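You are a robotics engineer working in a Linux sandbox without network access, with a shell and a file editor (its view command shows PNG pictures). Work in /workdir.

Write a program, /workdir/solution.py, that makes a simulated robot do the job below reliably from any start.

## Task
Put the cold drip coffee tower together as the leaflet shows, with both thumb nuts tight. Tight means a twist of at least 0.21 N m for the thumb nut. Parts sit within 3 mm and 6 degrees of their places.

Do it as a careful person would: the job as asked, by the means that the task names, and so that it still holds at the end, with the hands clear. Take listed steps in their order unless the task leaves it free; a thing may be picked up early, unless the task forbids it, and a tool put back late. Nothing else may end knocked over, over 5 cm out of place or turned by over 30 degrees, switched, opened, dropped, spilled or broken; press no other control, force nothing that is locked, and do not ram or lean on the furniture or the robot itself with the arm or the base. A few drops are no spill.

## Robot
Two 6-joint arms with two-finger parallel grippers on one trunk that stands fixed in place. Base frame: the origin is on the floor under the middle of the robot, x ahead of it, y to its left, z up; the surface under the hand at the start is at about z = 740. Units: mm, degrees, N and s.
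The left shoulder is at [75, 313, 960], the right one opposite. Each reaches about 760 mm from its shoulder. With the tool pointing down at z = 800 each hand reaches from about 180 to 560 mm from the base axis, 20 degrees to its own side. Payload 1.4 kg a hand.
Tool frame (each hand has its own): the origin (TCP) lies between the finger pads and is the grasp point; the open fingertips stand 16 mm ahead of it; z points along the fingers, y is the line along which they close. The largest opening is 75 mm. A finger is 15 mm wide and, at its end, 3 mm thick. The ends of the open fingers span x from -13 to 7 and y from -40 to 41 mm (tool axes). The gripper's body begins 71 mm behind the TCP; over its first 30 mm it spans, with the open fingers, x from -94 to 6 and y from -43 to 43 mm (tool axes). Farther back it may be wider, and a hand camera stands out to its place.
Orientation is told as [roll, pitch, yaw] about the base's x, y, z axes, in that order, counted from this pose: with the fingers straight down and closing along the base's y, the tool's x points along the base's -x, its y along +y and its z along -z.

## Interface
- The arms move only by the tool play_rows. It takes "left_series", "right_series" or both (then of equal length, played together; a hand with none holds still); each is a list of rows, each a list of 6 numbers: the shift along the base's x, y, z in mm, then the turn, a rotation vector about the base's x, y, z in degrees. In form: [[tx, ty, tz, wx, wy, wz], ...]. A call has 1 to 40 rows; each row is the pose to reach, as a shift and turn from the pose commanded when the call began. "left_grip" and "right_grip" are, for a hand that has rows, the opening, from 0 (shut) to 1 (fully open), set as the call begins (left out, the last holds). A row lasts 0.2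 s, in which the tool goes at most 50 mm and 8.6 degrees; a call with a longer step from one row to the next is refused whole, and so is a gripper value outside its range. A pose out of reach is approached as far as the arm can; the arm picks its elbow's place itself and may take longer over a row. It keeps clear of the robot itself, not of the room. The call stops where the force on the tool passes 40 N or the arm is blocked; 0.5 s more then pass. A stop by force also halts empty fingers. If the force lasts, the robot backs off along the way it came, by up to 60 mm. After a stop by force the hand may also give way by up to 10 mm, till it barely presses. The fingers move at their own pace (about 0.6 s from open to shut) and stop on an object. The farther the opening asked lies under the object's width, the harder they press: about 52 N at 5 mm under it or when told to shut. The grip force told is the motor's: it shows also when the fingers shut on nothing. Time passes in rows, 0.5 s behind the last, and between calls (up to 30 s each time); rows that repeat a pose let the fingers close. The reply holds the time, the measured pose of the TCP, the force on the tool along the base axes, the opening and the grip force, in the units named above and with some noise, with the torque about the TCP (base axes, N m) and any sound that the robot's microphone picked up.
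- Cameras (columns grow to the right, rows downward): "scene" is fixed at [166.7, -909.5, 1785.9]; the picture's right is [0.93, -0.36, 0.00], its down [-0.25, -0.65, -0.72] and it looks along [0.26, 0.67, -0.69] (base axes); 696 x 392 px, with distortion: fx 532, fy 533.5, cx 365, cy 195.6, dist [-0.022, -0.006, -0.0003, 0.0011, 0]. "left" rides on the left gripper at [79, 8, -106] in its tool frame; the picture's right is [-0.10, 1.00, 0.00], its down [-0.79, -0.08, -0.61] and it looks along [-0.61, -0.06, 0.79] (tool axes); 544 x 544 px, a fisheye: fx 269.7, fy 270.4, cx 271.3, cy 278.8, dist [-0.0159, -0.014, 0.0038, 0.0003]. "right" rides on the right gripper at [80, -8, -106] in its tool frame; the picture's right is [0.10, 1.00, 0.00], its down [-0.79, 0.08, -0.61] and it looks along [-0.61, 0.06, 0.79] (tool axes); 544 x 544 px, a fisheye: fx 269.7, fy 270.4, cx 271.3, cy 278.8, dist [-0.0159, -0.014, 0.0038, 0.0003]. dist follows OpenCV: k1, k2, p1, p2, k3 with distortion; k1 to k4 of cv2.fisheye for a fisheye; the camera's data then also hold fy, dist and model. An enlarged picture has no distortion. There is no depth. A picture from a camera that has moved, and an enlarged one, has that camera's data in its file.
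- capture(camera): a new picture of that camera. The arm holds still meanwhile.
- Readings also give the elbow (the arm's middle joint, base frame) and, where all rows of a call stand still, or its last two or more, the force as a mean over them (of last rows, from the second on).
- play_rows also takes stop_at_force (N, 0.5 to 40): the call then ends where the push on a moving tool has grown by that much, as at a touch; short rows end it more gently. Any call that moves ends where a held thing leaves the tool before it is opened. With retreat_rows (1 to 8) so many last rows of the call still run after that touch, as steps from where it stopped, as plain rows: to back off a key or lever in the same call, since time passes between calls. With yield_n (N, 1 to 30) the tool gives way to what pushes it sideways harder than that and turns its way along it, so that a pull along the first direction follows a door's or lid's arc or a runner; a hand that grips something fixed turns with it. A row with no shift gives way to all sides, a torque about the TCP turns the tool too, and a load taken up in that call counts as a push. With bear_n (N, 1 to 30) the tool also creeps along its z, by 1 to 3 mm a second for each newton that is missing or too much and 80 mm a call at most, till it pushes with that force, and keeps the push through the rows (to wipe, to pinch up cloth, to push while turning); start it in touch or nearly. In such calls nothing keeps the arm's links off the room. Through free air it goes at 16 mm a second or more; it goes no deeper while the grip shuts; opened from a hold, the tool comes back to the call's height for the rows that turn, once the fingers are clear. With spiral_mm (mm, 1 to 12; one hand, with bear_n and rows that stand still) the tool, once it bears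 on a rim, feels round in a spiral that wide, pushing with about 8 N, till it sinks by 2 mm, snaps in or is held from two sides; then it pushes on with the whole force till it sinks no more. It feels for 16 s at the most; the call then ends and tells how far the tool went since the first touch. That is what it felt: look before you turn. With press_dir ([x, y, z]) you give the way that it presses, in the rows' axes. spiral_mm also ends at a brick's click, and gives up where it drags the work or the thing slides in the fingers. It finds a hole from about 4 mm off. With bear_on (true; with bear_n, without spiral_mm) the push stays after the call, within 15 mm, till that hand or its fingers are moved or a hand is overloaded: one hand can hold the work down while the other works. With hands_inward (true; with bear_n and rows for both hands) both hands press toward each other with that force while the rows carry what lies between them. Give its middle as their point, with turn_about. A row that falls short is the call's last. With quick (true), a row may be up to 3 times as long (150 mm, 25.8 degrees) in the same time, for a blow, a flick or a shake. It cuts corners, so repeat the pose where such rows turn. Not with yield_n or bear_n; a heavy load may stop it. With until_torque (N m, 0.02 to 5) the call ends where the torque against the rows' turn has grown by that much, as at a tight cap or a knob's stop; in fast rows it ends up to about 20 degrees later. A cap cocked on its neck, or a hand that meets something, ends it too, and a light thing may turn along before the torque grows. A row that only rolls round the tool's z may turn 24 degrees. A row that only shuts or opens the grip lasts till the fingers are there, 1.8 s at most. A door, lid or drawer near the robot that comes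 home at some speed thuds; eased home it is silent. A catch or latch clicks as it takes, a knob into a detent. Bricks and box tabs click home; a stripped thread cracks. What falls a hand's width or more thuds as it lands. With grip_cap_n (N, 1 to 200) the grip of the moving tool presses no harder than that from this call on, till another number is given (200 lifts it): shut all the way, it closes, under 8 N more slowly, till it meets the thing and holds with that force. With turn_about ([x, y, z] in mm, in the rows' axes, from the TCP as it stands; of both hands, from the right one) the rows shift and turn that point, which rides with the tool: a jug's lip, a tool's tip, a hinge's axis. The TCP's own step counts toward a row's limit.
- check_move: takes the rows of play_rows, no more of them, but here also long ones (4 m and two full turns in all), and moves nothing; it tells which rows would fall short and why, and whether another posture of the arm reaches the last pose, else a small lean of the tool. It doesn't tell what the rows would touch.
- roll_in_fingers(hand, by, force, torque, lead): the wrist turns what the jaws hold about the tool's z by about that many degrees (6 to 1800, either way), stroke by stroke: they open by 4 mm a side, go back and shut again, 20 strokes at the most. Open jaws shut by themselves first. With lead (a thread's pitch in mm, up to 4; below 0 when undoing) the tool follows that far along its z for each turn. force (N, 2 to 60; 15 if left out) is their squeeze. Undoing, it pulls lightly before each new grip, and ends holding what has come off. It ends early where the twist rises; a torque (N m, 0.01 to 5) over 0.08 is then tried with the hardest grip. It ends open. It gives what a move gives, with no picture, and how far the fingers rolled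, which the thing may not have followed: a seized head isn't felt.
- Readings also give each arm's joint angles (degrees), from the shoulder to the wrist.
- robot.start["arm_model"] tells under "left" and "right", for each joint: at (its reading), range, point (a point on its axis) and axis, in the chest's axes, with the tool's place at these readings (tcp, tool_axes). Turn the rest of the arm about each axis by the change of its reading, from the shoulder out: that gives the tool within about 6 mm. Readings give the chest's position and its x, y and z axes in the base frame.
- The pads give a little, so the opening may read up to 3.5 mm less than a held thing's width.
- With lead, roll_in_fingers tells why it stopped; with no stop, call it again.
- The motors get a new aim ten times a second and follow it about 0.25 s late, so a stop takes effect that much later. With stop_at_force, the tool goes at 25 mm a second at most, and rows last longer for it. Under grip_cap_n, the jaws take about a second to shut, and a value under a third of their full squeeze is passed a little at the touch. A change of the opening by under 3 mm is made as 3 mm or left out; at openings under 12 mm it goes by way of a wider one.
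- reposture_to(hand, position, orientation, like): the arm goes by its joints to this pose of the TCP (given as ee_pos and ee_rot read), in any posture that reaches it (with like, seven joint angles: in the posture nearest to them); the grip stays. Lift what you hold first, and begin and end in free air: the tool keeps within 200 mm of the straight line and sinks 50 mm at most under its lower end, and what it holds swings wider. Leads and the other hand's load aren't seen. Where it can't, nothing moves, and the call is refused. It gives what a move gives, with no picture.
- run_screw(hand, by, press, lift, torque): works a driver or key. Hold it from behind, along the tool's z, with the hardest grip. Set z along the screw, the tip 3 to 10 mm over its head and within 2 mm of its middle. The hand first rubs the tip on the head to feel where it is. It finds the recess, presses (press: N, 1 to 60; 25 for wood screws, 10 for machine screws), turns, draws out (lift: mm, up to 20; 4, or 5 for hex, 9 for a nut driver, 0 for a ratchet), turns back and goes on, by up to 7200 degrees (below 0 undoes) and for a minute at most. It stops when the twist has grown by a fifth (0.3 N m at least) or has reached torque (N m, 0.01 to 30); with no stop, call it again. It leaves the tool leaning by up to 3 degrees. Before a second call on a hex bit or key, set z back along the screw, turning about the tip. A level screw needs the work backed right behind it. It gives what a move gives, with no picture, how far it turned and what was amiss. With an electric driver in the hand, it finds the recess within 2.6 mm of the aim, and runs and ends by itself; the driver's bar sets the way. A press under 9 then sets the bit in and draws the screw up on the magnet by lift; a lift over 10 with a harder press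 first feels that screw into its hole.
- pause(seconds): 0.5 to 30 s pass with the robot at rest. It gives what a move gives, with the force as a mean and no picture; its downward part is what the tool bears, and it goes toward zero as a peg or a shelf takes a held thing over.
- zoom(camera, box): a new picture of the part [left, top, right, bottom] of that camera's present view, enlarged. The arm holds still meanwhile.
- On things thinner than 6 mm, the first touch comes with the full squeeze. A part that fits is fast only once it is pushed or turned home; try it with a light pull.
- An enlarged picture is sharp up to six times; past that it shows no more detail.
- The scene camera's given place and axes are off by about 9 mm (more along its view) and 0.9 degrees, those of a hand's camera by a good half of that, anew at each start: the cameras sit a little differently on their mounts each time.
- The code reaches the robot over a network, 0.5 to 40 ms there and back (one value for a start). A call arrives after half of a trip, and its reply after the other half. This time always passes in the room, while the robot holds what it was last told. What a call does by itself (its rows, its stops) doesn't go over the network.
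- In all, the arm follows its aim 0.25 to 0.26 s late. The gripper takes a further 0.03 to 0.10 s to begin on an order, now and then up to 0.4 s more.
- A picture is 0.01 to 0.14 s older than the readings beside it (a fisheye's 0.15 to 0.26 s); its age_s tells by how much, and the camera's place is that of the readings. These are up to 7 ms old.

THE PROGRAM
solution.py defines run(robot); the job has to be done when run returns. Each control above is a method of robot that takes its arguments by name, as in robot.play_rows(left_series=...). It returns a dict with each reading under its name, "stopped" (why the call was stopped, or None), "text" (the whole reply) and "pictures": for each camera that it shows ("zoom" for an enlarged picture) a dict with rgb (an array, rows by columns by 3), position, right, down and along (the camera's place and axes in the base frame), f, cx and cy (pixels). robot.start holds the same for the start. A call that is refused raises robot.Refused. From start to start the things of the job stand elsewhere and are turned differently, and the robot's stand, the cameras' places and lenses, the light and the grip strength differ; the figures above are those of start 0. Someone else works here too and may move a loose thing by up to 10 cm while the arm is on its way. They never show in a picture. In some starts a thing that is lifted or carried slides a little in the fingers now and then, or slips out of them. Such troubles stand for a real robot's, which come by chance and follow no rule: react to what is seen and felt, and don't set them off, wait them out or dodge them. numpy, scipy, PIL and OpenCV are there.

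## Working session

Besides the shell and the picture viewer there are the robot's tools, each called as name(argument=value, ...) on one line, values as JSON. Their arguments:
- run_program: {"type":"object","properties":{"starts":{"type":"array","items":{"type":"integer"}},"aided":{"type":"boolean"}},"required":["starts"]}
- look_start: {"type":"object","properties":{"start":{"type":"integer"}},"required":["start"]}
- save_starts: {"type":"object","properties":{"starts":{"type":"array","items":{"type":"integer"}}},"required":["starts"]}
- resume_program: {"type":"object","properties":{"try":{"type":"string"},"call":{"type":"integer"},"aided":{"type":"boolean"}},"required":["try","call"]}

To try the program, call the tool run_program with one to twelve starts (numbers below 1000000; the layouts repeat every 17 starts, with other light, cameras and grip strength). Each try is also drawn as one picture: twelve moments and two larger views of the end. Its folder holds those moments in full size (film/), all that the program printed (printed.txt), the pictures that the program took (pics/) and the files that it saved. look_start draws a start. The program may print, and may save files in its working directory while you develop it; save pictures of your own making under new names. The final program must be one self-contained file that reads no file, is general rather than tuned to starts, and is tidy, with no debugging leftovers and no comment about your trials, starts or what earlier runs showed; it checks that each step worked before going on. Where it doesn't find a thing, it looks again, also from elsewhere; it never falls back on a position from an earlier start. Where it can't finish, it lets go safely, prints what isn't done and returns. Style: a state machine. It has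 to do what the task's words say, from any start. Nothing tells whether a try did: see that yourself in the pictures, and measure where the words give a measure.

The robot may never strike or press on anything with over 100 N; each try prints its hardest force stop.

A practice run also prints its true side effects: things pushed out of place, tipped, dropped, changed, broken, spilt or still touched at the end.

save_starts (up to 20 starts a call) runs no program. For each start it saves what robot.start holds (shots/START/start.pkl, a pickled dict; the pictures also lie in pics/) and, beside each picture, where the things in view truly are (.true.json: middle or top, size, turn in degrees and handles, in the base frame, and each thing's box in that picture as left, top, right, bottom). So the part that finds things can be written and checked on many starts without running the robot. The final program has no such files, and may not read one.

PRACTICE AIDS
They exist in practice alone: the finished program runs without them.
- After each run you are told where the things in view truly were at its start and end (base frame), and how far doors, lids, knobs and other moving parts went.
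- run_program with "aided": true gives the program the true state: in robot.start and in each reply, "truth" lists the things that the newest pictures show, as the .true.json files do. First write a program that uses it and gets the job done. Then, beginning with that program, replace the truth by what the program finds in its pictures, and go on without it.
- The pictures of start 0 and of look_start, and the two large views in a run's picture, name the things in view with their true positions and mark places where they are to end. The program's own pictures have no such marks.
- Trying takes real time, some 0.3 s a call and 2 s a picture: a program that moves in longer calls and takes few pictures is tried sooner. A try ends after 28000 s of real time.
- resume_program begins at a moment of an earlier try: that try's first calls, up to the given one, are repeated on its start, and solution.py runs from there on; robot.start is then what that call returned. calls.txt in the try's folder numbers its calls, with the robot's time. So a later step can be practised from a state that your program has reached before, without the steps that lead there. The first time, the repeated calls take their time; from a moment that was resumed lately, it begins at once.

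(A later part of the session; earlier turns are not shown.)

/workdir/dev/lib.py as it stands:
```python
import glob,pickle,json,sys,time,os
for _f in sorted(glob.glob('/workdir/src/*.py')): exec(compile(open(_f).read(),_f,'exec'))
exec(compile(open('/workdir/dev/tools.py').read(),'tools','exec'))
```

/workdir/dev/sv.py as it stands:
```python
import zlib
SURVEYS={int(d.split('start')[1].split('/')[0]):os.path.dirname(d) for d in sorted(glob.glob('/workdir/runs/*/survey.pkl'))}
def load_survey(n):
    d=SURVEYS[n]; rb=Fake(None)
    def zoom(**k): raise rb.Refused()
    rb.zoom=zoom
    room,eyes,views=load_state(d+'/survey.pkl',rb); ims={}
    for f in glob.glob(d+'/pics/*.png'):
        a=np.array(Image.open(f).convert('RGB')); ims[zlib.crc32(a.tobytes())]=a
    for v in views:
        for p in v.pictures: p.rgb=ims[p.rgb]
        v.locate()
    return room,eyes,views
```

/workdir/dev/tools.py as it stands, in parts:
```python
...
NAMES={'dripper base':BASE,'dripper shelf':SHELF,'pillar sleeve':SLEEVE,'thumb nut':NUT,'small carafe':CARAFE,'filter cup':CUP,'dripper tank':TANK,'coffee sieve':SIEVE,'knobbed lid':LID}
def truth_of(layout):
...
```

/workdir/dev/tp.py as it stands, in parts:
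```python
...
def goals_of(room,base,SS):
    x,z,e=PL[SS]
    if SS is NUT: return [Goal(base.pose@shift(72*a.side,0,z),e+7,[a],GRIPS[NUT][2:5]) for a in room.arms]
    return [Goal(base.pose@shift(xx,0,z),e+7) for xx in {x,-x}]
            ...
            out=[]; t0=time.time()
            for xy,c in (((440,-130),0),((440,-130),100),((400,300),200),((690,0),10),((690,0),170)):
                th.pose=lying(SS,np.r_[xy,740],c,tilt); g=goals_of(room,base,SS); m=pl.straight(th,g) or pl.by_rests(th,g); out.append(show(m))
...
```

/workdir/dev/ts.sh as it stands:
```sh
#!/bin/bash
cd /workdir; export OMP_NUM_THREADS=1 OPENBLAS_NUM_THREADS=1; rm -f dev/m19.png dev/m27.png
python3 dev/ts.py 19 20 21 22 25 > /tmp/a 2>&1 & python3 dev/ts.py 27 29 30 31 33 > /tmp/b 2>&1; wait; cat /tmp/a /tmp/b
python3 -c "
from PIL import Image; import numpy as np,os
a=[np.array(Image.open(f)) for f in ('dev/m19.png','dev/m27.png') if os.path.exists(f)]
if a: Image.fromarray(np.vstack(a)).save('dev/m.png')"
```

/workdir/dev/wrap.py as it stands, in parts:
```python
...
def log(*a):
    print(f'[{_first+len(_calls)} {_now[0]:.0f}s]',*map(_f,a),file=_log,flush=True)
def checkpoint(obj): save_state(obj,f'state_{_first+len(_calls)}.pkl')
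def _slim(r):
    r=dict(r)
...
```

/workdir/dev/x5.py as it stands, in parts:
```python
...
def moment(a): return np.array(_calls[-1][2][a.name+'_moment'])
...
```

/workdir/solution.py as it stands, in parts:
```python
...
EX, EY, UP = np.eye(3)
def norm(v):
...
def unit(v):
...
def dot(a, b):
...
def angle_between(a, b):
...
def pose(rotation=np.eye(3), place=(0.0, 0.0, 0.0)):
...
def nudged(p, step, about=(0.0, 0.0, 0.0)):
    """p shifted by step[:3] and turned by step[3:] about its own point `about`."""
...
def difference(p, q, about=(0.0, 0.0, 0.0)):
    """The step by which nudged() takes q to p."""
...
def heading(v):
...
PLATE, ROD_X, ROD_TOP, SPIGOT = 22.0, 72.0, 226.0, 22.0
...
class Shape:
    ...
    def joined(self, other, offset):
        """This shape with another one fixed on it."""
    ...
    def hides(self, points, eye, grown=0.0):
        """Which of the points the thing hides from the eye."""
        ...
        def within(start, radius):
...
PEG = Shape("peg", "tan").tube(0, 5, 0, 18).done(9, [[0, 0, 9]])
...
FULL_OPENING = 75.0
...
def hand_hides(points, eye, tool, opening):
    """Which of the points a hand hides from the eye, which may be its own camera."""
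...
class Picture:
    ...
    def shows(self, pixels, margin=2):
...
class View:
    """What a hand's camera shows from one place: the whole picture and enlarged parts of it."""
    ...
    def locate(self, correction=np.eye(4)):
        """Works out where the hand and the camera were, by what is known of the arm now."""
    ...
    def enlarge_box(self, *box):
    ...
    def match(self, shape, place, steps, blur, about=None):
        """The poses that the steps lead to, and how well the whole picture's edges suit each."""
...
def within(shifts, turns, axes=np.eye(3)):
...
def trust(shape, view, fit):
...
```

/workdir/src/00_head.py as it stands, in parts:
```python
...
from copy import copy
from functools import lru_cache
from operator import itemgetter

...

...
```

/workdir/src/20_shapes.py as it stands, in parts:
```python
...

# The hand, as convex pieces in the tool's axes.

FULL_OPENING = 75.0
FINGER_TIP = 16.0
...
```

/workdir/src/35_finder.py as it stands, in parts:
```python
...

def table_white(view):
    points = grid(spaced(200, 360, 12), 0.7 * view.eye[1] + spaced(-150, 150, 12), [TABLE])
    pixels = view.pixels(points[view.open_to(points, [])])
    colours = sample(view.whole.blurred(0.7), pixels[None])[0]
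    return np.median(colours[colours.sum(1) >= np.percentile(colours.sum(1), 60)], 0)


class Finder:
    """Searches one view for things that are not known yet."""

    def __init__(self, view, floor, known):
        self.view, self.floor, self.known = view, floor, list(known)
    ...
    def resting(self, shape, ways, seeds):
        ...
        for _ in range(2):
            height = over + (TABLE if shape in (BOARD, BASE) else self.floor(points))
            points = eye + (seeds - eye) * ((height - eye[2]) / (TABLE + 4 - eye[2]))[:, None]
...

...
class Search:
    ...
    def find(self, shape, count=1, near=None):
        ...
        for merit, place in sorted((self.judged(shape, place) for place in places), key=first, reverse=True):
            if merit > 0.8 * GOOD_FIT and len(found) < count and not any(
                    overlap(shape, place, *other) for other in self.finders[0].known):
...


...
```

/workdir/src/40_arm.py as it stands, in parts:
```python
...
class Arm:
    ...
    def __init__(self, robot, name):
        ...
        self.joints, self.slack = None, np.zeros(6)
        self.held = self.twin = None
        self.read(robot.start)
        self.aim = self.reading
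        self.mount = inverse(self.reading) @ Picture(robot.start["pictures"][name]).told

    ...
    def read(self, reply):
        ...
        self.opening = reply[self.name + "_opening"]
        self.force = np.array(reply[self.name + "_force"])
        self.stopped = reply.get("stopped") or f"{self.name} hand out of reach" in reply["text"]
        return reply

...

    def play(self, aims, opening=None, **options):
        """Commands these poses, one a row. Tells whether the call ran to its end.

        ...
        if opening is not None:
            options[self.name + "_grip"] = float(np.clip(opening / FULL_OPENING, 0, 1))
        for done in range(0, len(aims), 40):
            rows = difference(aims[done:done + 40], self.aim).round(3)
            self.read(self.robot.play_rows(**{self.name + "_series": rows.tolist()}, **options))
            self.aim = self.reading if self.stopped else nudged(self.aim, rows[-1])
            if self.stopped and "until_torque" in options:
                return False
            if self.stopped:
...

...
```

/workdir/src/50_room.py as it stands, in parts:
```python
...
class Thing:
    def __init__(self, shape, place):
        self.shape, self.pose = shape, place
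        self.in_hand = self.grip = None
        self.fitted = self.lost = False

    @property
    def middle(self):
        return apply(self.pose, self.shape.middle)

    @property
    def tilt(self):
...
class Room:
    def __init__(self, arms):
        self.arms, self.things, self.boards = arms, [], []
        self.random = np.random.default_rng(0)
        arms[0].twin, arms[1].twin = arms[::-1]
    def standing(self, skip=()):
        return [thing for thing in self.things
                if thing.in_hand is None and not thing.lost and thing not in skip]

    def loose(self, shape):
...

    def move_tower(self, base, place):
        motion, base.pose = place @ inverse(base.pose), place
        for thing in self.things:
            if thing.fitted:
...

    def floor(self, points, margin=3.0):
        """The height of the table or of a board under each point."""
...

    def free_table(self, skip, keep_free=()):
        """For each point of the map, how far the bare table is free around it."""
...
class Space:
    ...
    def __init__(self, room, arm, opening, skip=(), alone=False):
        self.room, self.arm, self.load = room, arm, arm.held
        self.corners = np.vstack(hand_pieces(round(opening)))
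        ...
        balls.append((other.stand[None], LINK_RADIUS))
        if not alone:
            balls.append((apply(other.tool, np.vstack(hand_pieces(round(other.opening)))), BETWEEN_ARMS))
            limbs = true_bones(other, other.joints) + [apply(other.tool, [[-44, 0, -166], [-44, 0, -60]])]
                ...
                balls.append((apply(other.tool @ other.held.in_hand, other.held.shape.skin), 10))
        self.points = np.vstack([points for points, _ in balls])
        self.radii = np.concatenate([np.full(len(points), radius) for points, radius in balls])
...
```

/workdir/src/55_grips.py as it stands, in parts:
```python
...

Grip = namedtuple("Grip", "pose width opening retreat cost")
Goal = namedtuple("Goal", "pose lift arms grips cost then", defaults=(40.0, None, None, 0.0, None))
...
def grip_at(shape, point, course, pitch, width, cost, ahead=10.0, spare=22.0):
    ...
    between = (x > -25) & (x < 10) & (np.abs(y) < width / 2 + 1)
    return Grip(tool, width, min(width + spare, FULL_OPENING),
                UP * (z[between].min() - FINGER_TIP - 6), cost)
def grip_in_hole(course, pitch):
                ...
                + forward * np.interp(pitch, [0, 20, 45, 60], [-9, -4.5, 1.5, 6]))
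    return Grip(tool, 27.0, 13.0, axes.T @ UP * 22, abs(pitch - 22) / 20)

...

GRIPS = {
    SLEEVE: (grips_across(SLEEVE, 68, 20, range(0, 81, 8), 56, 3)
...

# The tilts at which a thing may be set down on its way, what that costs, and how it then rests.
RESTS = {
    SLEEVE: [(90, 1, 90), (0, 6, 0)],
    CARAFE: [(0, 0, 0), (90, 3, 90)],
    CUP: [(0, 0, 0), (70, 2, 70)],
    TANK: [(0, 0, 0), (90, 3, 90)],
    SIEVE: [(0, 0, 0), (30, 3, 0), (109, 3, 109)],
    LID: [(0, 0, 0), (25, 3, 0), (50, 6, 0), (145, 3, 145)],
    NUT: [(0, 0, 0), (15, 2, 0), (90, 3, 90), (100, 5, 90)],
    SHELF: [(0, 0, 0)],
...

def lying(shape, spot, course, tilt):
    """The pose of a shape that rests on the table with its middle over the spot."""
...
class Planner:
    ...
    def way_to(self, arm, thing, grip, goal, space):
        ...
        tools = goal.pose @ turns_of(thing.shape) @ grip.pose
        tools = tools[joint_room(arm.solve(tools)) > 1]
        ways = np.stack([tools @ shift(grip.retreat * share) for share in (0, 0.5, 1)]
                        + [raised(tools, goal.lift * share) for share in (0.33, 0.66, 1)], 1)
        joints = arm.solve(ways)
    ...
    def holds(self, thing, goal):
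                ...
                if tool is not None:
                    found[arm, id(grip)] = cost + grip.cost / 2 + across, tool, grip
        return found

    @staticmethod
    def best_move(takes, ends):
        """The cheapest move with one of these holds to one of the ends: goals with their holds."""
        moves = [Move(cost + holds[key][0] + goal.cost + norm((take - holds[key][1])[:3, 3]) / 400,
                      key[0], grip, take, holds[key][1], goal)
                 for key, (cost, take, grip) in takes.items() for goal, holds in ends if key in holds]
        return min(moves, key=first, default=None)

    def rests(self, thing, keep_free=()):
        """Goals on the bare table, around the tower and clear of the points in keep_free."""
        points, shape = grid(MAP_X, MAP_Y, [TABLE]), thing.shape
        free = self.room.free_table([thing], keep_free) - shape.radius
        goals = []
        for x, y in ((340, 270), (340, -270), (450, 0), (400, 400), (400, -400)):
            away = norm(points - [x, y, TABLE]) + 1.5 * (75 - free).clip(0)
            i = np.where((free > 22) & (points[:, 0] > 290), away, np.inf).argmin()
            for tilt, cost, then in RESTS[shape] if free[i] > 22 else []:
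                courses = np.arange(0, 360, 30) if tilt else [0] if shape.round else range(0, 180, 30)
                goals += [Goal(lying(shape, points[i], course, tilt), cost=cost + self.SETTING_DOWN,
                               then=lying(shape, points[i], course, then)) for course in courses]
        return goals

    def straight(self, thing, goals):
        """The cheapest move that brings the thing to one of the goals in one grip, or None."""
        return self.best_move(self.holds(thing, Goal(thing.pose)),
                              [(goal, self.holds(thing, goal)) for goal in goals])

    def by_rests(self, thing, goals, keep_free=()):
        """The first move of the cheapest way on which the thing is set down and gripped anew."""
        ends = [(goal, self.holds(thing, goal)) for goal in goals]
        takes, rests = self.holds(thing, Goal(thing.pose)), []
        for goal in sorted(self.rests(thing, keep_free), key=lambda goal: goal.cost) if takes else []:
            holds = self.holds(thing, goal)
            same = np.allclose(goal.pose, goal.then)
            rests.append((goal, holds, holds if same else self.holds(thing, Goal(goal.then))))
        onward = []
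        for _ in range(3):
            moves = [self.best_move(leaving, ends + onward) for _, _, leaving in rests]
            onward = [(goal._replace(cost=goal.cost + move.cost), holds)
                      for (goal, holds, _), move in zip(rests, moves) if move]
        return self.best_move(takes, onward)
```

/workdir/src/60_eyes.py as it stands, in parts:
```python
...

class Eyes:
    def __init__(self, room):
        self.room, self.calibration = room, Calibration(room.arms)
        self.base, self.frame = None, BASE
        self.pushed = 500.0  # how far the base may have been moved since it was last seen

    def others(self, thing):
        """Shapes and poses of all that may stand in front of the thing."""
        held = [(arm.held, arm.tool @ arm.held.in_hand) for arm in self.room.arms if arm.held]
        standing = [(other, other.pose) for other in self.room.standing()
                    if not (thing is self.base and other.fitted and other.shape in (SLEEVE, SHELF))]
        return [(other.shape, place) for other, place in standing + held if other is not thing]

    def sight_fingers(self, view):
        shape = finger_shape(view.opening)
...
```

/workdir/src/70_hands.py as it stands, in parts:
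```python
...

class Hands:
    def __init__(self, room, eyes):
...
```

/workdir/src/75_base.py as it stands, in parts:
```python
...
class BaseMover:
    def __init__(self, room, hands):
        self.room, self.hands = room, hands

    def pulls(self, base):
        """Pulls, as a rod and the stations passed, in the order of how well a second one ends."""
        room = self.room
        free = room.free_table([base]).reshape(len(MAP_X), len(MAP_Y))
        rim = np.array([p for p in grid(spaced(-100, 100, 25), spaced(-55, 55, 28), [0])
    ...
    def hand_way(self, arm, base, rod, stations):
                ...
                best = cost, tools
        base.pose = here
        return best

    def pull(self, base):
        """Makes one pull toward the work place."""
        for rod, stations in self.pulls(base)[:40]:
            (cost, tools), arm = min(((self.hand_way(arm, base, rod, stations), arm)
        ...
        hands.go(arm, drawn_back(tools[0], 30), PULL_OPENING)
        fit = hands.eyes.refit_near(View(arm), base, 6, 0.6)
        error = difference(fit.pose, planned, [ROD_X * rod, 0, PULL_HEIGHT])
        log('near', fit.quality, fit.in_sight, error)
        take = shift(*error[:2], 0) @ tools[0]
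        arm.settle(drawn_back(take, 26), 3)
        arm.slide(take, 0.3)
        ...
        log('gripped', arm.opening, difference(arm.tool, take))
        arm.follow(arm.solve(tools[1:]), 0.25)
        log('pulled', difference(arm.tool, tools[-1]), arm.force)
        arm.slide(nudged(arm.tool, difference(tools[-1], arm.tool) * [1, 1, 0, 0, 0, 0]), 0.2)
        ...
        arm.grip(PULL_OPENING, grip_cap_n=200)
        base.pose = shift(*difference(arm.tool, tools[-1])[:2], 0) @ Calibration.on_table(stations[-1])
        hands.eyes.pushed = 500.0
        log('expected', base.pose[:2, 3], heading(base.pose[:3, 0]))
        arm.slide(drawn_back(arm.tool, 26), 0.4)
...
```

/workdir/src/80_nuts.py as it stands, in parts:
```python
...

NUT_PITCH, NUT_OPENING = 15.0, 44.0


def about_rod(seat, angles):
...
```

```bash
cd /workdir && python3 - <<'E'
s=open('src/55_grips.py').read()
old=s[s.index('GRIPS = {'):s.index('# The tilts at which')]
new='''SIDEWAYS, UPSIDE_DOWN = np.r_[-120:-40:15, 60:121:15], np.r_[135:226:15]
GRIPS = {
    SLEEVE: (grips_across(SLEEVE, 68, 20, range(0, 81, 8), 56, 3)
             + grips_across(SLEEVE, 68, 20, np.r_[-120:-50:15, 40:121:10], 56, 11, 1.5)),
    CARAFE: (grips_across(CARAFE, 46, 56, range(-30, 61, 10), 30, 5)
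             + grips_across(CARAFE, 36, 56, np.r_[SIDEWAYS, UPSIDE_DOWN], 30, 5)),
    CUP: (grips_across(CUP, 42, 52, range(-30, 111, 10), 35, 5)
          + grips_across(CUP, 38, 52, np.r_[-120:-40:15, 120:226:15], 35, 5)),
    TANK: (grips_across(TANK, 56, 56, range(-30, 101, 10), 45, 5)
           + grips_across(TANK, 40, 56, np.r_[-120:-40:15, 105:226:15], 45, 6)),
    SIEVE: (grips_across(SIEVE, 42, 14, range(-30, 61, 10), 30, 9)
            + grips_across(SIEVE, 40, 14, np.r_[SIDEWAYS, -135, 45, 135], 30, 13, 1.0)),
    LID: (grips_across(LID, 24, 18, range(-20, 71, 10), 45)
          + grips_across(LID, 9.5, 57.5, range(-165, 181, 15), 30, 11, 2.0)),
    NUT: (grips_across(NUT, 11, 27.5, range(-30, 61, 15), 15)
          + grips_across(NUT, 9, 27.5, range(75, 316, 15), 15, 12)),
    SHELF: [grip_in_hole(*row) for row in grid(range(0, 180, 15), [12, 22, 32, 42, 52])],
}

'''
s=s.replace(old,new)
s=s.replace('''        tools = tools[joint_room(arm.solve(tools)) > 1]
''','''        lowest = apply(tools, np.vstack(hand_pieces(round(grip.opening))))[..., 2].min(1)
        tools = tools[(lowest > TABLE - 0.6) & (np.abs(tools[:, 2, 1]) < 0.4) & (tools[:, 2, 2] < 0.1)]
        tools = tools[joint_room(arm.solve(tools)) > 1] if len(tools) else tools
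        if len(tools) == 0:
            return np.inf, None
''')
open('src/55_grips.py','w').write(s)
E
sed -i 's/GRIPS\[NUT\]\[2:5\]/GRIPS[NUT][2:5]/; s/((690,0),10),((690,0),170))/((650,0),10),((650,0),170))/; s/((400,300),200)/((340,300),200)/' dev/tp.py
export OMP_NUM_THREADS=1 OPENBLAS_NUM_THREADS=1; (timeout 560 python3 dev/tp.py poses SLEEVE CARAFE CUP TANK > /tmp/a 2>&1 & timeout 560 python3 dev/tp.py poses NUT SIEVE LID > /tmp/b 2>&1; wait; cat /tmp/a /tmp/b)
```

```text
SLEEVE 90 14 10 8 NONE NONE 6s
CARAFE 90 44>90 44>90 44>90 47>90 47>90 19s
CARAFE 180 NONE NONE NONE NONE NONE 21s
CUP 70 23>0 9 26>70 28>70 9 14s
CUP 180 NONE NONE NONE NONE NONE 21s
TANK 90 9 7 25>90 27>90 NONE 6s
TANK 180 26>90 26>90 28>90 27>90 27>90 15s
NUT 45 27>15 5 21>0 47>90 8 53s
NUT 90 46>90 27>15 39>15 48>90 27>15 87s
NUT 180 NONE NONE NONE NONE NONE 89s
SIEVE 109 48>109 28>30 47>109 NONE 27>30 58s
LID 145 NONE NONE NONE NONE NONE 172s
```

```bash
cd /workdir && python3 - <<'E'
s=open('src/55_grips.py').read()
s=s.replace("grips_across(CARAFE, 36, 56, np.r_[SIDEWAYS, UPSIDE_DOWN], 30, 5)","grips_across(CARAFE, 32, 56, np.r_[-120:-40:15, 60:226:15], 30, 4)")
s=s.replace("SIDEWAYS, UPSIDE_DOWN = np.r_[-120:-40:15, 60:121:15], np.r_[135:226:15]\n","").replace("np.r_[SIDEWAYS, -135, 45, 135]","np.r_[-135:-40:15, 45:136:15]")
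s=s.replace("CARAFE: [(0, 0, 0), (90, 3, 90)]","CARAFE: [(0, 0, 0), (15, 3, 0), (90, 3, 90), (105, 5, 90)]")
s=s.replace("CUP: [(0, 0, 0), (70, 2, 70)]","CUP: [(0, 0, 0), (70, 2, 70), (102, 5, 70)]")
s=s.replace("LID: [(0, 0, 0), (25, 3, 0), (50, 6, 0), (145, 3, 145)]","LID: [(0, 0, 0), (35, 3, 0), (70, 5, 0), (145, 3, 145)]")
s=s.replace("(90, 3, 90), (100, 5, 90)]","(90, 3, 90), (105, 5, 90)]")
open('src/55_grips.py','w').write(s)
E
export OMP_NUM_THREADS=1 OPENBLAS_NUM_THREADS=1; sed -i 's/((440,-130),100),((340,300),200),((650,0),10),((650,0),170))/((340,300),200))/' dev/tp.py; (timeout 560 python3 dev/tp.py poses  CARAFE CUP NUT > /tmp/a 2>&1 & timeout 560 python3 dev/tp.py poses LID > /tmp/b 2>&1; wait; cat /tmp/a /tmp/b); python3 - <<'E'
exec(open('/workdir/dev/lib.py').read())
for n in range(17): print(n,[(t['name'][:12],*[int(x) for x in t['centre'][:2]]) for t in truth_of(n) if t['name'] not in NAMES and t['centre'][2]<800 and t['centre'][0]>200 and abs(t['centre'][1])<600],sum(t['name'] in NAMES for t in truth_of(n))) if n<4 else None
E
```

```text
CARAFE 90 44>90 44>90 37s
CARAFE 180 46>105 46>105 37s
CUP 70 23>0 26>70 21s
CUP 180 30>102 30>102 21s
NUT 45 27>15 21>0 37s
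NUT 90 46>90 39>15 37s
NUT 180 52>105 52>105 36s
LID 145 52>145 30>70 67s
0 [('dripper cup ', 549, -253)] 14
1 [('dripper fram', 570, 280)] 14
2 [('dripper fram', 552, 267)] 14
3 [('dripper fram', 488, 186), ('dripper cup ', 532, -317)] 14
```

```bash
cd /workdir && python3 - <<'E'
# ---- arm
s=open('src/40_arm.py').read()
s=s.replace('''        self.held = self.twin = None
''','''        self.held = self.twin = None
        self.claims = []  # poses that the hand is about to pass, for the other arm to keep clear of
''')
s=s.replace('''        self.force = np.array(reply[self.name + "_force"])
''','''        self.force, self.moment = (np.array(reply[self.name + key]) for key in ("_force", "_moment"))
''')
s=s.replace('''            if self.stopped and "until_torque" in options:
''','''            if self.held and not self.has_hold:
                raise Setback(f"the {self.held.shape.name} has slipped out of the fingers")
            if self.stopped and "until_torque" in options:
''')
s=s.replace('''    def play(self, aims,''','''    @property
    def has_hold(self):
        return -7 < self.opening - self.held.grip.width < 6

    def play(self, aims,''')
open('src/40_arm.py','w').write(s)

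# ---- room
s=open('src/50_room.py').read()
s=s.replace('''    def __init__(self, shape, place):
        self.shape, self.pose = shape, place
        self.in_hand = self.grip = None
        self.fitted = self.lost = False
''','''    def __init__(self, shape, place=None):
        self.shape, self.pose = shape, place
        self.lost, self.fitted = place is None, False
        self.in_hand = self.grip = None
        self.failed_grips = []
''')
s=s.replace('''        self.arms, self.things, self.boards = arms, [], []
''','''        self.arms, self.base, self.boards = arms, Thing(BASE), []
        self.things = [self.base] + [Thing(shape) for shape in PARTS]
''')
s=s.replace('''    def move_tower(self, base, place):
        motion, base.pose = place @ inverse(base.pose), place
''','''    def move_tower(self, place):
        motion, self.base.pose = place @ inverse(self.base.pose), place
''')
s=s.replace('''        return [thing for thing in self.things
                if thing.in_hand is None and not thing.lost and thing not in skip]
''','''        """The things to keep clear of. The base counts even while its place is in doubt."""
        return [thing for thing in self.things if thing.in_hand is None and thing not in skip
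                and thing.pose is not None and (thing is self.base or not thing.lost)]
''')
s=s.replace('''    def free_table(self''','''    def surface(self, points):
        """The height of what a loose thing would rest on at each point."""
        on_base = np.all(np.abs(apply(inverse(self.base.pose), points)[:, :2])
                         < BASE.boxes[0][1][:2], -1)
        return np.where(on_base, TABLE + PLATE, self.floor(points))

    def free_table(self''')
s=s.replace("self.room, self.arm, self.load = room, arm, arm.held","self.room, self.arm, self.load = room, arm, None if arm.held in skip else arm.held")
old=s[s.index('        if not alone:\n'):s.index('        self.points = np.vstack')]
new='''        for tool in [] if alone else [other.tool, *other.claims]:
            balls.append((apply(tool, np.vstack(hand_pieces(round(other.opening)))), BETWEEN_ARMS))
            limbs = (bones(other.solve(tool) + other.errors[OFFSET], other.stand + other.errors[STAND])
                     + [apply(tool, [[-44, 0, -166], [-44, 0, -60]])])
            balls += [(np.linspace(*ends, 9), LINK_RADIUS + BETWEEN_ARMS) for ends in limbs]
            if other.held:
                balls.append((apply(tool @ other.held.in_hand, other.held.shape.skin), 10))
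'''
s=s.replace(old,new).replace('''(bones(other.solve(tool) + other.errors[OFFSET], other.stand + other.errors[STAND])
                     + [apply(tool, [[-44, 0, -166], [-44, 0, -60]])])''','''true_bones(other, other.solve(tool)) + [apply(tool, [[-44, 0, -166], [-44, 0, -60]])]''')
open('src/50_room.py','w').write(s)

s=open('src/20_shapes.py').read()
s=s.replace('''

# The hand, as convex''','''PARTS = [CARAFE, TANK, SHELF, SHELF, SLEEVE, SLEEVE, SLEEVE, SLEEVE, LID, NUT, NUT, SIEVE, CUP]


# The hand, as convex''').replace('8)))\n\nPARTS','8)))\nPARTS').replace('8)))PARTS','8)))\nPARTS')
open('src/20_shapes.py','w').write(s)

# ---- planner
s=open('src/55_grips.py').read()
s=s.replace('''        ways = np.stack([tools @ shift(grip.retreat * share) for share in (0, 0.5, 1)]
''','''        ways = np.stack([tools, tools @ shift(grip.retreat * 0.7), looking(tools, grip)]
''')
s=s.replace('''def lying(shape''','''def looking(tool, grip):
    """The pose from which the hand has a last look before it takes this grip."""
    return raised(drawn_back(tool @ shift(grip.retreat), 10), 15)


def lying(shape''')
s=s.replace('''                    found[arm, id(grip)] = cost + grip.cost / 2 + across, tool, grip
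''','''                    cost += grip.cost / 2 + across + 2 * thing.failed_grips.count((arm, id(grip)))
                    found[arm, id(grip)] = cost, tool, grip
''')
s+='''
    def aside(self, thing, keep_free):
        """The cheapest move that takes the thing out of the way."""
        return self.straight(thing, self.rests(thing, keep_free))

    def back_to_table(self, arm):
        """The cheapest move that sets down what the hand holds."""
        thing = arm.held
        grip = thing.grip._replace(pose=inverse(thing.in_hand))
        goals = [goal._replace(arms=[arm], grips=[grip]) for goal in self.rests(thing)]
        return self.best_move({(arm, id(grip)): (0, arm.tool, grip)},
                              [(goal, self.holds(thing, goal)) for goal in goals])
'''
open('src/55_grips.py','w').write(s)

# ---- finder
s=open('src/35_finder.py').read()
s=s.replace("if merit > 0.8 * GOOD_FIT and len(found)","if merit > 0.72 * GOOD_FIT and len(found)")
old=s[s.index('def table_white(view):'):s.index('class Finder:')]
new='''def table_white(view):
    """The colour of the bare table, which is the brighter part of its front strip."""
    points = grid(spaced(200, 420, 12), 0.7 * view.eye[1] + spaced(-200, 200, 12), [TABLE])
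    points = points[view.open_to(points, [])]
    if len(points) > 60:
        colours = sample(view.whole.blurred(0.7), view.pixels(points)[None])[0]
        view.arm.whites.append(np.median(colours[colours.sum(1) >= np.percentile(colours.sum(1), 60)], 0))
    return view.arm.whites[-1]


'''
s=s.replace(old,new)
open('src/35_finder.py','w').write(s)
s=open('src/40_arm.py').read()
s=s.replace('''        self.held = self.twin = None
''','''        self.held = self.twin = None
        self.whites = [np.full(3, 200.0)]
''')
open('src/40_arm.py','w').write(s)
E
cat > /tmp/v.py <<'E'
exec(open('dev/lib.py').read()); exec(open('dev/sv.py').read())
for n in (19,22,25,30):
    room,eyes,views=load_survey(n)
    for a in room.arms: a.whites=[np.zeros(3)]
    print(n,*[table_white(v).astype(int) for v in views])
E
python3 /tmp/v.py
```

```text
19 [217 204 191] [221 208 196] [219 208 197] [246 234 223] [254 252 232] [254 245 225] [249 236 216] [254 254 236]
22 [254 230 202] [235 192 161] [249 221 193] [239 215 188] [239 212 185] [224 198 170] [245 219 192] [251 225 199]
25 [251 236 215] [206 171 137] [232 215 192] [227 211 191] [220 207 183] [226 213 190] [242 230 206] [238 226 203]
30 [245 209 176] [203 153 109] [251 214 179] [236 202 170] [213 197 171] [206 189 165] [228 210 183] [247 228 201]
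```

```bash
cd /workdir && python3 - <<'E'
s=open('src/35_finder.py').read()
old=s[s.index('def table_white(view):'):s.index('class Finder:')]
new='''def table_white(view):
    """The colour of the bare table, which is the palest thing on it."""
    points = grid(spaced(200, 680, 15), np.clip(view.eye[1], -250, 250) + spaced(-300, 300, 15), [TABLE])
    colours = sample(view.whole.blurred(0.7), view.pixels(points[view.open_to(points, [])])[None])[0]
    return np.median(colours[colours[:, 2] >= np.percentile(colours[:, 2], 65)], 0)


'''
s=s.replace(old,new)
s=s.replace("height = over + (TABLE if shape in (BOARD, BASE) else self.floor(points))","height = over + (TABLE if shape in (BOARD, BASE) else self.floor(points))")
open('src/35_finder.py','w').write(s)
s=open('src/40_arm.py').read()
s=s.replace('''        self.whites = [np.full(3, 200.0)]
''','')
open('src/40_arm.py','w').write(s)
E
python3 /tmp/v.py; timeout 500 dev/ts.sh
```

```text
19 [219 206 193] [221 208 196] [218 207 196] [245 232 221] [254 253 235] [252 242 223] [248 235 216] [254 252 232]
22 [254 231 203] [253 228 199] [252 226 197] [239 214 188] [243 216 189] [239 212 186] [250 225 198] [251 226 199]
25 [249 234 212] [211 192 169] [223 204 182] [211 193 172] [224 211 188] [229 216 191] [238 225 202] [233 220 197]
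30 [244 208 174] [243 207 173] [254 230 193] [235 201 168] [214 198 172] [220 202 177] [228 210 184] [243 225 197]
19 b2 |cara 46 |tank 60 |shel 82 81 |slee 83 80 72 68 |lid 67 |nut 72 58 |siev 59 |cup 51 68s
20 b2 |cara 56 |tank 68 |shel 85 79 |slee 83 82 78 69 |lid 73 |nut 73 70 |siev 81 |cup 59 80s
21 b2 |cara 48 |tank 60 |shel 81 79 |slee 82 80 75 70 |lid 67 |nut 78 66 |siev 71 |cup 57 91s
22 b2 |cara 51 |tank 65 |shel 81 78 |slee 82 79 72 66 |lid 63 |nut 68 59 |siev 73 |cup 54 82s
25 b2 |cara 52 |tank 64 |shel 77 77 |slee 79 73 68 64 |lid 60 |nut 71 58 |siev 76 |cup 58 91s
27 b2 |cara 46 |tank 65 |shel 76 75 |slee 78 69 68 60(!11mm,170/0) |lid 67 |nut 76 70 |siev 66 |cup 62 76s
29 b2 |cara 48 |tank 65 |shel 82 81 |slee 78 74 71 68 |lid 65 |nut 63 53 |siev 58 |cup 49 76s
30 b2 |cara 45 |tank 61 |shel 74 72 |slee 82 78 76(!10mm,179/0) 66 |lid 68 |nut 68 55 |siev 72 |cup 44(!11mm,1/0) 84s
31 b2 |cara 54 |tank 62 |shel 77 75 |slee 75 74 70 66 |lid 60 |nut 72 56 |siev 61 |cup 58 91s
33 b2 |cara 44 |tank 57 |shel 83 82 |slee 83 78 74 64 |lid 62 |nut 67 62 |siev 62 |cup 55 80s
```

```bash
cd /workdir && ls -la src && grep -n "PARTS" src/*.py | cut -c1-120 && grep -n "def " src/60_eyes.py src/70_hands.py src/80_nuts.py | cut -c1-110
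```

```text
total 136
drwxr-xr-x 2 agent agent  4096 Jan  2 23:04 .
drwxr-xr-x 8 agent agent  4096 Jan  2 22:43 ..
-rw-r--r-- 1 agent agent   347 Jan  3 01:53 00_head.py
-rw-r--r-- 1 agent agent  3773 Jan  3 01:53 10_geometry.py
-rw-r--r-- 1 agent agent 13962 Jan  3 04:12 20_shapes.py
-rw-r--r-- 1 agent agent 12983 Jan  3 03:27 30_camera.py
-rw-r--r-- 1 agent agent 13573 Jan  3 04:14 35_finder.py
-rw-r--r-- 1 agent agent 13267 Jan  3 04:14 40_arm.py
-rw-r--r-- 1 agent agent 11053 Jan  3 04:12 50_room.py
-rw-r--r-- 1 agent agent 10070 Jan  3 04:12 55_grips.py
-rw-r--r-- 1 agent agent  7819 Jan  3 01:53 60_eyes.py
-rw-r--r-- 1 agent agent  9153 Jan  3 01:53 70_hands.py
-rw-r--r-- 1 agent agent  5916 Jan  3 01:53 75_base.py
-rw-r--r-- 1 agent agent  1184 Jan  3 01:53 80_nuts.py
src/20_shapes.py:200:PARTS = [CARAFE, TANK, SHELF, SHELF, SLEEVE, SLEEVE, SLEEVE, SLEEVE, LID, NUT, NUT, SIEVE, CUP]
src/50_room.py:38:        self.things = [self.base] + [Thing(shape) for shape in PARTS]
src/60_eyes.py:5:def centred(thing):
src/60_eyes.py:15:    def __init__(self, room):
src/60_eyes.py:20:    def others(self, thing):
src/60_eyes.py:27:    def sight_fingers(self, view):
src/60_eyes.py:40:    def search_base(self, view):
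src/60_eyes.py:57:    def enlarge_base(view, place):
src/60_eyes.py:62:    def learn_from_base(self, view, fit):
src/60_eyes.py:76:    def view_of_tower(self, arm):
src/60_eyes.py:89:    def refit(self, view, thing, expected, known, steps=None, about=None):
src/60_eyes.py:94:        def merit(fit):
src/60_eyes.py:110:    def refit_near(self, view, thing, doubt, lean):
src/60_eyes.py:119:    def measure(self, views, thing, doubt, lean):
src/60_eyes.py:122:    def measure_held(self, views, slide, swing):
src/70_hands.py:5:def pushing(depth):
src/70_hands.py:11:    def __init__(self, room, eyes):
src/70_hands.py:14:    def travel(self, arm, joints, opening):
src/70_hands.py:25:    def go(self, arm, tool, opening=None):
src/70_hands.py:35:    def park(self, arm):
src/70_hands.py:41:    def watch(self, arm, points, skip=(), across=None):
src/70_hands.py:74:    def take(self, thing, plan):
src/70_hands.py:96:    def tool_for(self, arm, place):
src/70_hands.py:101:    def let_go(self, arm, grip):
src/70_hands.py:107:    def line_up(self, arm, support, offset, height):
src/70_hands.py:129:    def hold_at(self, arm, place):
src/70_hands.py:138:    def height_over(self, arm, place):
src/70_hands.py:142:    def wiggle(arm, reach, sink):
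src/70_hands.py:150:    def lower(self, arm, place, entry):
src/70_hands.py:153:        def down_to(height, steer):
src/80_nuts.py:8:def about_rod(seat, angles):
src/80_nuts.py:14:    def __init__(self, room, hands):
src/80_nuts.py:18:    def stroke_from(arm, tool, seat):
```

```bash
cd /workdir && python3 - <<'E'
s=open('src/55_grips.py').read()
s=s[:s.index('    def aside(self')]+'''    def carry_on(self, arm, goals):
        """The cheapest move that brings what the hand holds, as it holds it, to one of the goals."""
        thing = arm.held
        grip = thing.grip._replace(pose=inverse(thing.in_hand))
        goals = [goal._replace(arms=[arm], grips=[grip]) for goal in goals
                 if arm in (goal.arms or [arm])]
        return self.best_move({(arm, id(grip)): (0, arm.tool, grip)},
                              [(goal, self.holds(thing, goal)) for goal in goals])
'''
s=s.replace("    def by_rests(self, thing, goals, keep_free=()):","    def by_rests(self, thing, goals):").replace("sorted(self.rests(thing, keep_free), key=lambda goal: goal.cost) if takes","self.rests(thing) if takes")
open('src/55_grips.py','w').write(s)

s=open('src/40_arm.py').read()
s=s.replace('''            options[self.name + "_grip"] = float(np.clip(opening / FULL_OPENING, 0, 1))
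''','''            options[self.name + "_grip"] = float(np.clip(opening / FULL_OPENING, 0, 1))
            self.squeezing = opening == 0
''').replace('''        self.held = self.twin = None
''','''        self.held, self.twin, self.squeezing = None, None, False
''')
open('src/40_arm.py','w').write(s)

s=open('src/60_eyes.py').read()
head=s[:s.index('class Eyes:')]
fingers=s[s.index('    def sight_fingers'):s.index('    def search_base')]
enl=s[s.index('    @staticmethod\n    def enlarge_base'):s.index('    def learn_from_base')]
refit=s[s.index('    def refit(self'):s.index('    def measure_held')]
s=head.replace('def centred(','''PLAIN_FIT = 0.45  # the quality below which a fit is not believed
TILE = 130


def centred(''')+'''class Eyes:
    def __init__(self, room):
        self.room, self.base, self.calibration = room, room.base, Calibration(room.arms)
        self.frame = BASE  # the base with the sleeves and shelves that are on it
        self.pushed = 500.0  # how far the base may have been moved since it was last seen

    def others(self, thing):
        """Shapes and poses of all that may stand in front of the thing."""
        held = [(arm.held, arm.tool @ arm.held.in_hand) for arm in self.room.arms if arm.held]
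        standing = [(other, other.pose) for other in self.room.standing()
                    if not (thing is self.base and other.fitted and other.shape in (SLEEVE, SHELF))]
        return [(other.shape, place) for other, place in standing + held if other is not thing]

'''+fingers+'''    @staticmethod
    def view_of_table(arm, points):
        """A view with enlarged tiles wherever it shows some of the points."""
        view = View(arm)
        pixels = view.pixels(points)
        tiles, counts = np.unique(pixels[view.whole.shows(pixels)] // TILE, axis=0, return_counts=True)
        for tile in tiles[counts > 6]:
            view.enlarge_box(*(tile * TILE - 4), *(tile * TILE + TILE + 4))
        return view

    def search(self, views, near=None):
        """Looks in the views for the boards and the parts whose places are not known."""
        room = self.room
        known = [(thing.shape, thing.pose) for thing in room.standing() if thing.shape is not PEG]
        for view in views:
            view.locate()
        if len(room.boards) < 2 and near is None:
            search = Search(views, room.floor, known + [(BOARD, board) for board in room.boards])
            room.boards += [place for _, place in search.find(BOARD, 2 - len(room.boards))]
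        search = Search(views, room.surface, known)
        for shape in dict.fromkeys(PARTS):
            lost = [thing for thing in room.loose(shape) if thing.lost]
            for thing, (merit, place) in zip(lost, search.find(shape, len(lost), near) if lost else []):
                if shape in (SLEEVE, SHELF) and place[2, 2] < 0:
                    place = nudged(place, np.r_[0, 0, 0, 180 * place[:3, 0]], shape.middle)
                if shape is SLEEVE and thing.pose is None and place[2, 2] > 0.9:
                    room.things.append(Thing(PEG, place))
                thing.pose, thing.lost = place, False
                log('found', shape.name, merit, thing.middle, thing.tilt, heading(place[:3, 2]))

    def search_base(self, view):
        """Looks for the base in a view, with nothing known of its place. Tells whether it is there."""
        finder, fits = Finder(view, self.room.floor, []), []
        leans = grid([0], [0], [0], spaced(-6, 6, 0.6), spaced(-6, 6, 0.6), [0])
        for seeds in finder.patches(BASE, None):
            for guess in finder.guesses(BASE, seeds, resting_ways(BASE, False)):
                if self.base.pose is not None:
                    guess = nearest_turn(BASE, guess, self.base.pose)
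                fit = view.fit(self.frame, guess, (16, 10, 6), guess, within([40, 40, 15], [2.5, 2.5, 10]))
                places, support = view.match(self.frame, fit.pose, leans, 1.0, UP * PLATE)
                fits.append(view.fit(self.frame, places[support.argmax()], (6, 4, 3, 2)))
        best = max(fits, key=lambda fit: finder.merit(BASE, fit), default=None)
        log('search base', view.arm.name, best and finder.merit(BASE, best))
        if best is None or finder.merit(BASE, best) < GOOD_FIT:
            return False
        self.enlarge_base(view, best.pose)
        self.learn_from_base(view, view.fit(self.frame, best.pose, (3, 2, 1.2, 1)))
        return True

'''+enl+'''    def lose_base(self):
        self.base.lost, self.pushed = True, 500.0

    def learn_from_base(self, view, fit):
        base, calibration = self.base, self.calibration
        base.pose, base.lost = fit.pose if base.pose is None else base.pose, False
        fit = fit._replace(pose=nearest_turn(BASE, fit.pose, base.pose))
        if self.pushed:
            calibration.new_station(fit.pose, self.pushed)
        self.pushed = 0.0
        calibration.add(view, BASE, fit)
        self.room.move_tower(calibration.base())
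        log('base', view.arm.name, fit.quality, fit.in_sight, calibration.stations[-1],
            difference(view.camera @ calibration.sightings[-1][5], base.pose, UP * ROD_TOP))

    def view_of_tower(self, arm):
        """A view whose place is worked out from the tower that it shows."""
        view, base = View(arm), self.base
        fit = self.refit_near(view, base, 5, 0.5)
        if fit.quality < PLAIN_FIT + 0.08:
            fit = max(fit, self.refit_near(view, base, 13, 1), key=lambda fit: fit.quality)
        log('tower', arm.name, fit.quality, fit.in_sight, difference(fit.pose, base.pose, UP * 200))
        if fit.quality < PLAIN_FIT - 0.03:
            self.lose_base()
            raise Setback("the tower is not where it was")
        if norm(difference(fit.pose, base.pose, BASE.middle)[[0, 1, 5]]) > 6:
            self.pushed = 10.0
        seen = view.to_camera @ fit.pose
        self.learn_from_base(view, fit)
        weight = trust(BASE, view, fit)
        left = difference(view.camera @ seen, base.pose, BASE.middle)
        step = np.linalg.solve(weight + within(1.2, 0.3), weight @ left)
        view.locate(base.pose @ inverse(nudged(base.pose, step, BASE.middle)))
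        return view

'''+refit+'''    def measure_over(self, views, thing, seat, height):
        """Fits a thing that should be on its seat, but may have stuck up to so high over it."""
        seat = nearest_turn(thing.shape, seat, thing.pose)
        steps = grid(*[[-1.7, 0, 1.7]] * 2, spaced(-2, height + 4, 2), [0], [0], [0])
        known = within([2.5, 2.5, height / 2 + 3], [3, 3, 2])
        fits = [self.refit(view, thing, seat, known, steps) for view in views]
        log('over', [f.quality for f in fits], [f.in_sight for f in fits],
            *[difference(f.pose, seat)[:5] for f in fits])
        return fused(thing.shape, views, fits)

    def fit_held(self, view, holder, slide, swing):
        """Fits what the hand of the view `holder` holds, which may have slid and swung so far."""
        thing, axes = holder.arm.held, holder.tool[:3, :3]
        aside = 0.4 if view is holder and thing.shape.round else 2.0
        steps = grid(spaced(-slide, slide, 1.7), [0] if aside < 1 else [-1.7, 0, 1.7],
                     spaced(-slide, slide, 1.7), [0], spaced(-swing, swing, 90 / thing.shape.radius), [0])
        known = within([slide / 2 + 1, aside, slide / 2 + 1], [aside, swing / 2 + 1, aside], axes)
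        return self.refit(view, thing, holder.tool @ centred(thing), known,
                          steps @ np.kron(np.eye(2), axes.T), inverse(thing.in_hand)[:3, 3])

    def measure_held(self, views, settled):
        """Finds how the first view's hand holds its thing. Tells whether that could be seen."""
        tool, thing = views[0].tool, views[0].arm.held
        fits = []
        for view in views:
            tried = []
            for slide, swing in [(1.7, 2), (7, 10), (13, 24)][0 if settled else 1:]:
                if all(fit.quality < PLAIN_FIT + 0.15 for fit in tried):
                    tried.append(self.fit_held(view, views[0], slide, swing))
            fits.append(max(tried, key=lambda fit: fit.quality))
        fit, expected = fused(thing.shape, views, fits), tool @ thing.in_hand
        log('held', [f.quality for f in fits], [f.in_sight for f in fits], difference(fit.pose, expected)[:5],
            *[difference(f.pose, fit.pose)[:3] for f in fits], views[0].opening)
        if fit.quality > PLAIN_FIT:
            thing.in_hand = inverse(tool) @ nearest_turn(thing.shape, fit.pose, expected)
        return fit.quality > PLAIN_FIT
'''
open('src/60_eyes.py','w').write(s)

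s=open('src/70_hands.py').read()
head=s[:s.index('class Hands:')]
mid=s[s.index('    def hold_at('):s.index('    def lower(')]
s=head+'''def stance(arm, x, y, z, course, pitch):
    """A pose on the arm's own side, given as for the left arm."""
    return pose(facing(course * arm.side, pitch), [x, y * arm.side, z])


PARKING = (370, 330, 1020, 0, 20)


class Hands:
    def __init__(self, room, eyes):
        self.room, self.eyes = room, eyes

    def travel(self, arm, joints, opening):
        """Takes a free way, if there is one. Empty fingers close before it and open after it."""
        narrow = min(arm.opening, opening)
        path = Space(self.room, arm, narrow).route(joints) if joint_room(joints) > 0 else None
        if path is None or not arm.may_play(arm.aims_along(path)):
            return False
        arm.claims = []
        arm.follow(path, opening=None if arm.held else narrow)
        if opening > narrow + 3:
            arm.grip(opening)
        return True

    def go(self, arm, tool, opening=None):
        """Takes the hand to a pose; the other one makes room if it has to."""
        joints, opening = arm.solve(tool), opening or arm.opening
        ends = np.vstack([joints] + [arm.solve(claim) for claim in arm.claims])
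        gaps, gaps_alone = (Space(self.room, arm, opening, alone=alone).gaps(ends)
                            for alone in (False, True))
        if np.any(gaps < np.minimum(15, gaps_alone)) or not self.travel(arm, joints, opening):
            self.park(arm.twin)
            if not self.travel(arm, joints, opening):
                raise Setback("there is no free way")

    def visit(self, arm, tool):
        """Takes the open hand to a pose that is well clear of everything. Tells whether it could."""
        joints = arm.solve(tool)
        return (Space(self.room, arm, FULL_OPENING).gaps(joints[None])[0] > 14
                and self.travel(arm, joints, FULL_OPENING))

    def park(self, arm):
        parking = stance(arm, *PARKING)
        if norm(difference(parking, arm.tool)) > 20:
            if not self.travel(arm, arm.solve(parking), arm.opening if arm.held else FULL_OPENING):
                raise Setback("there is no free way")

    def watch(self, arm, points, skip=(), across=None, from_above=False):
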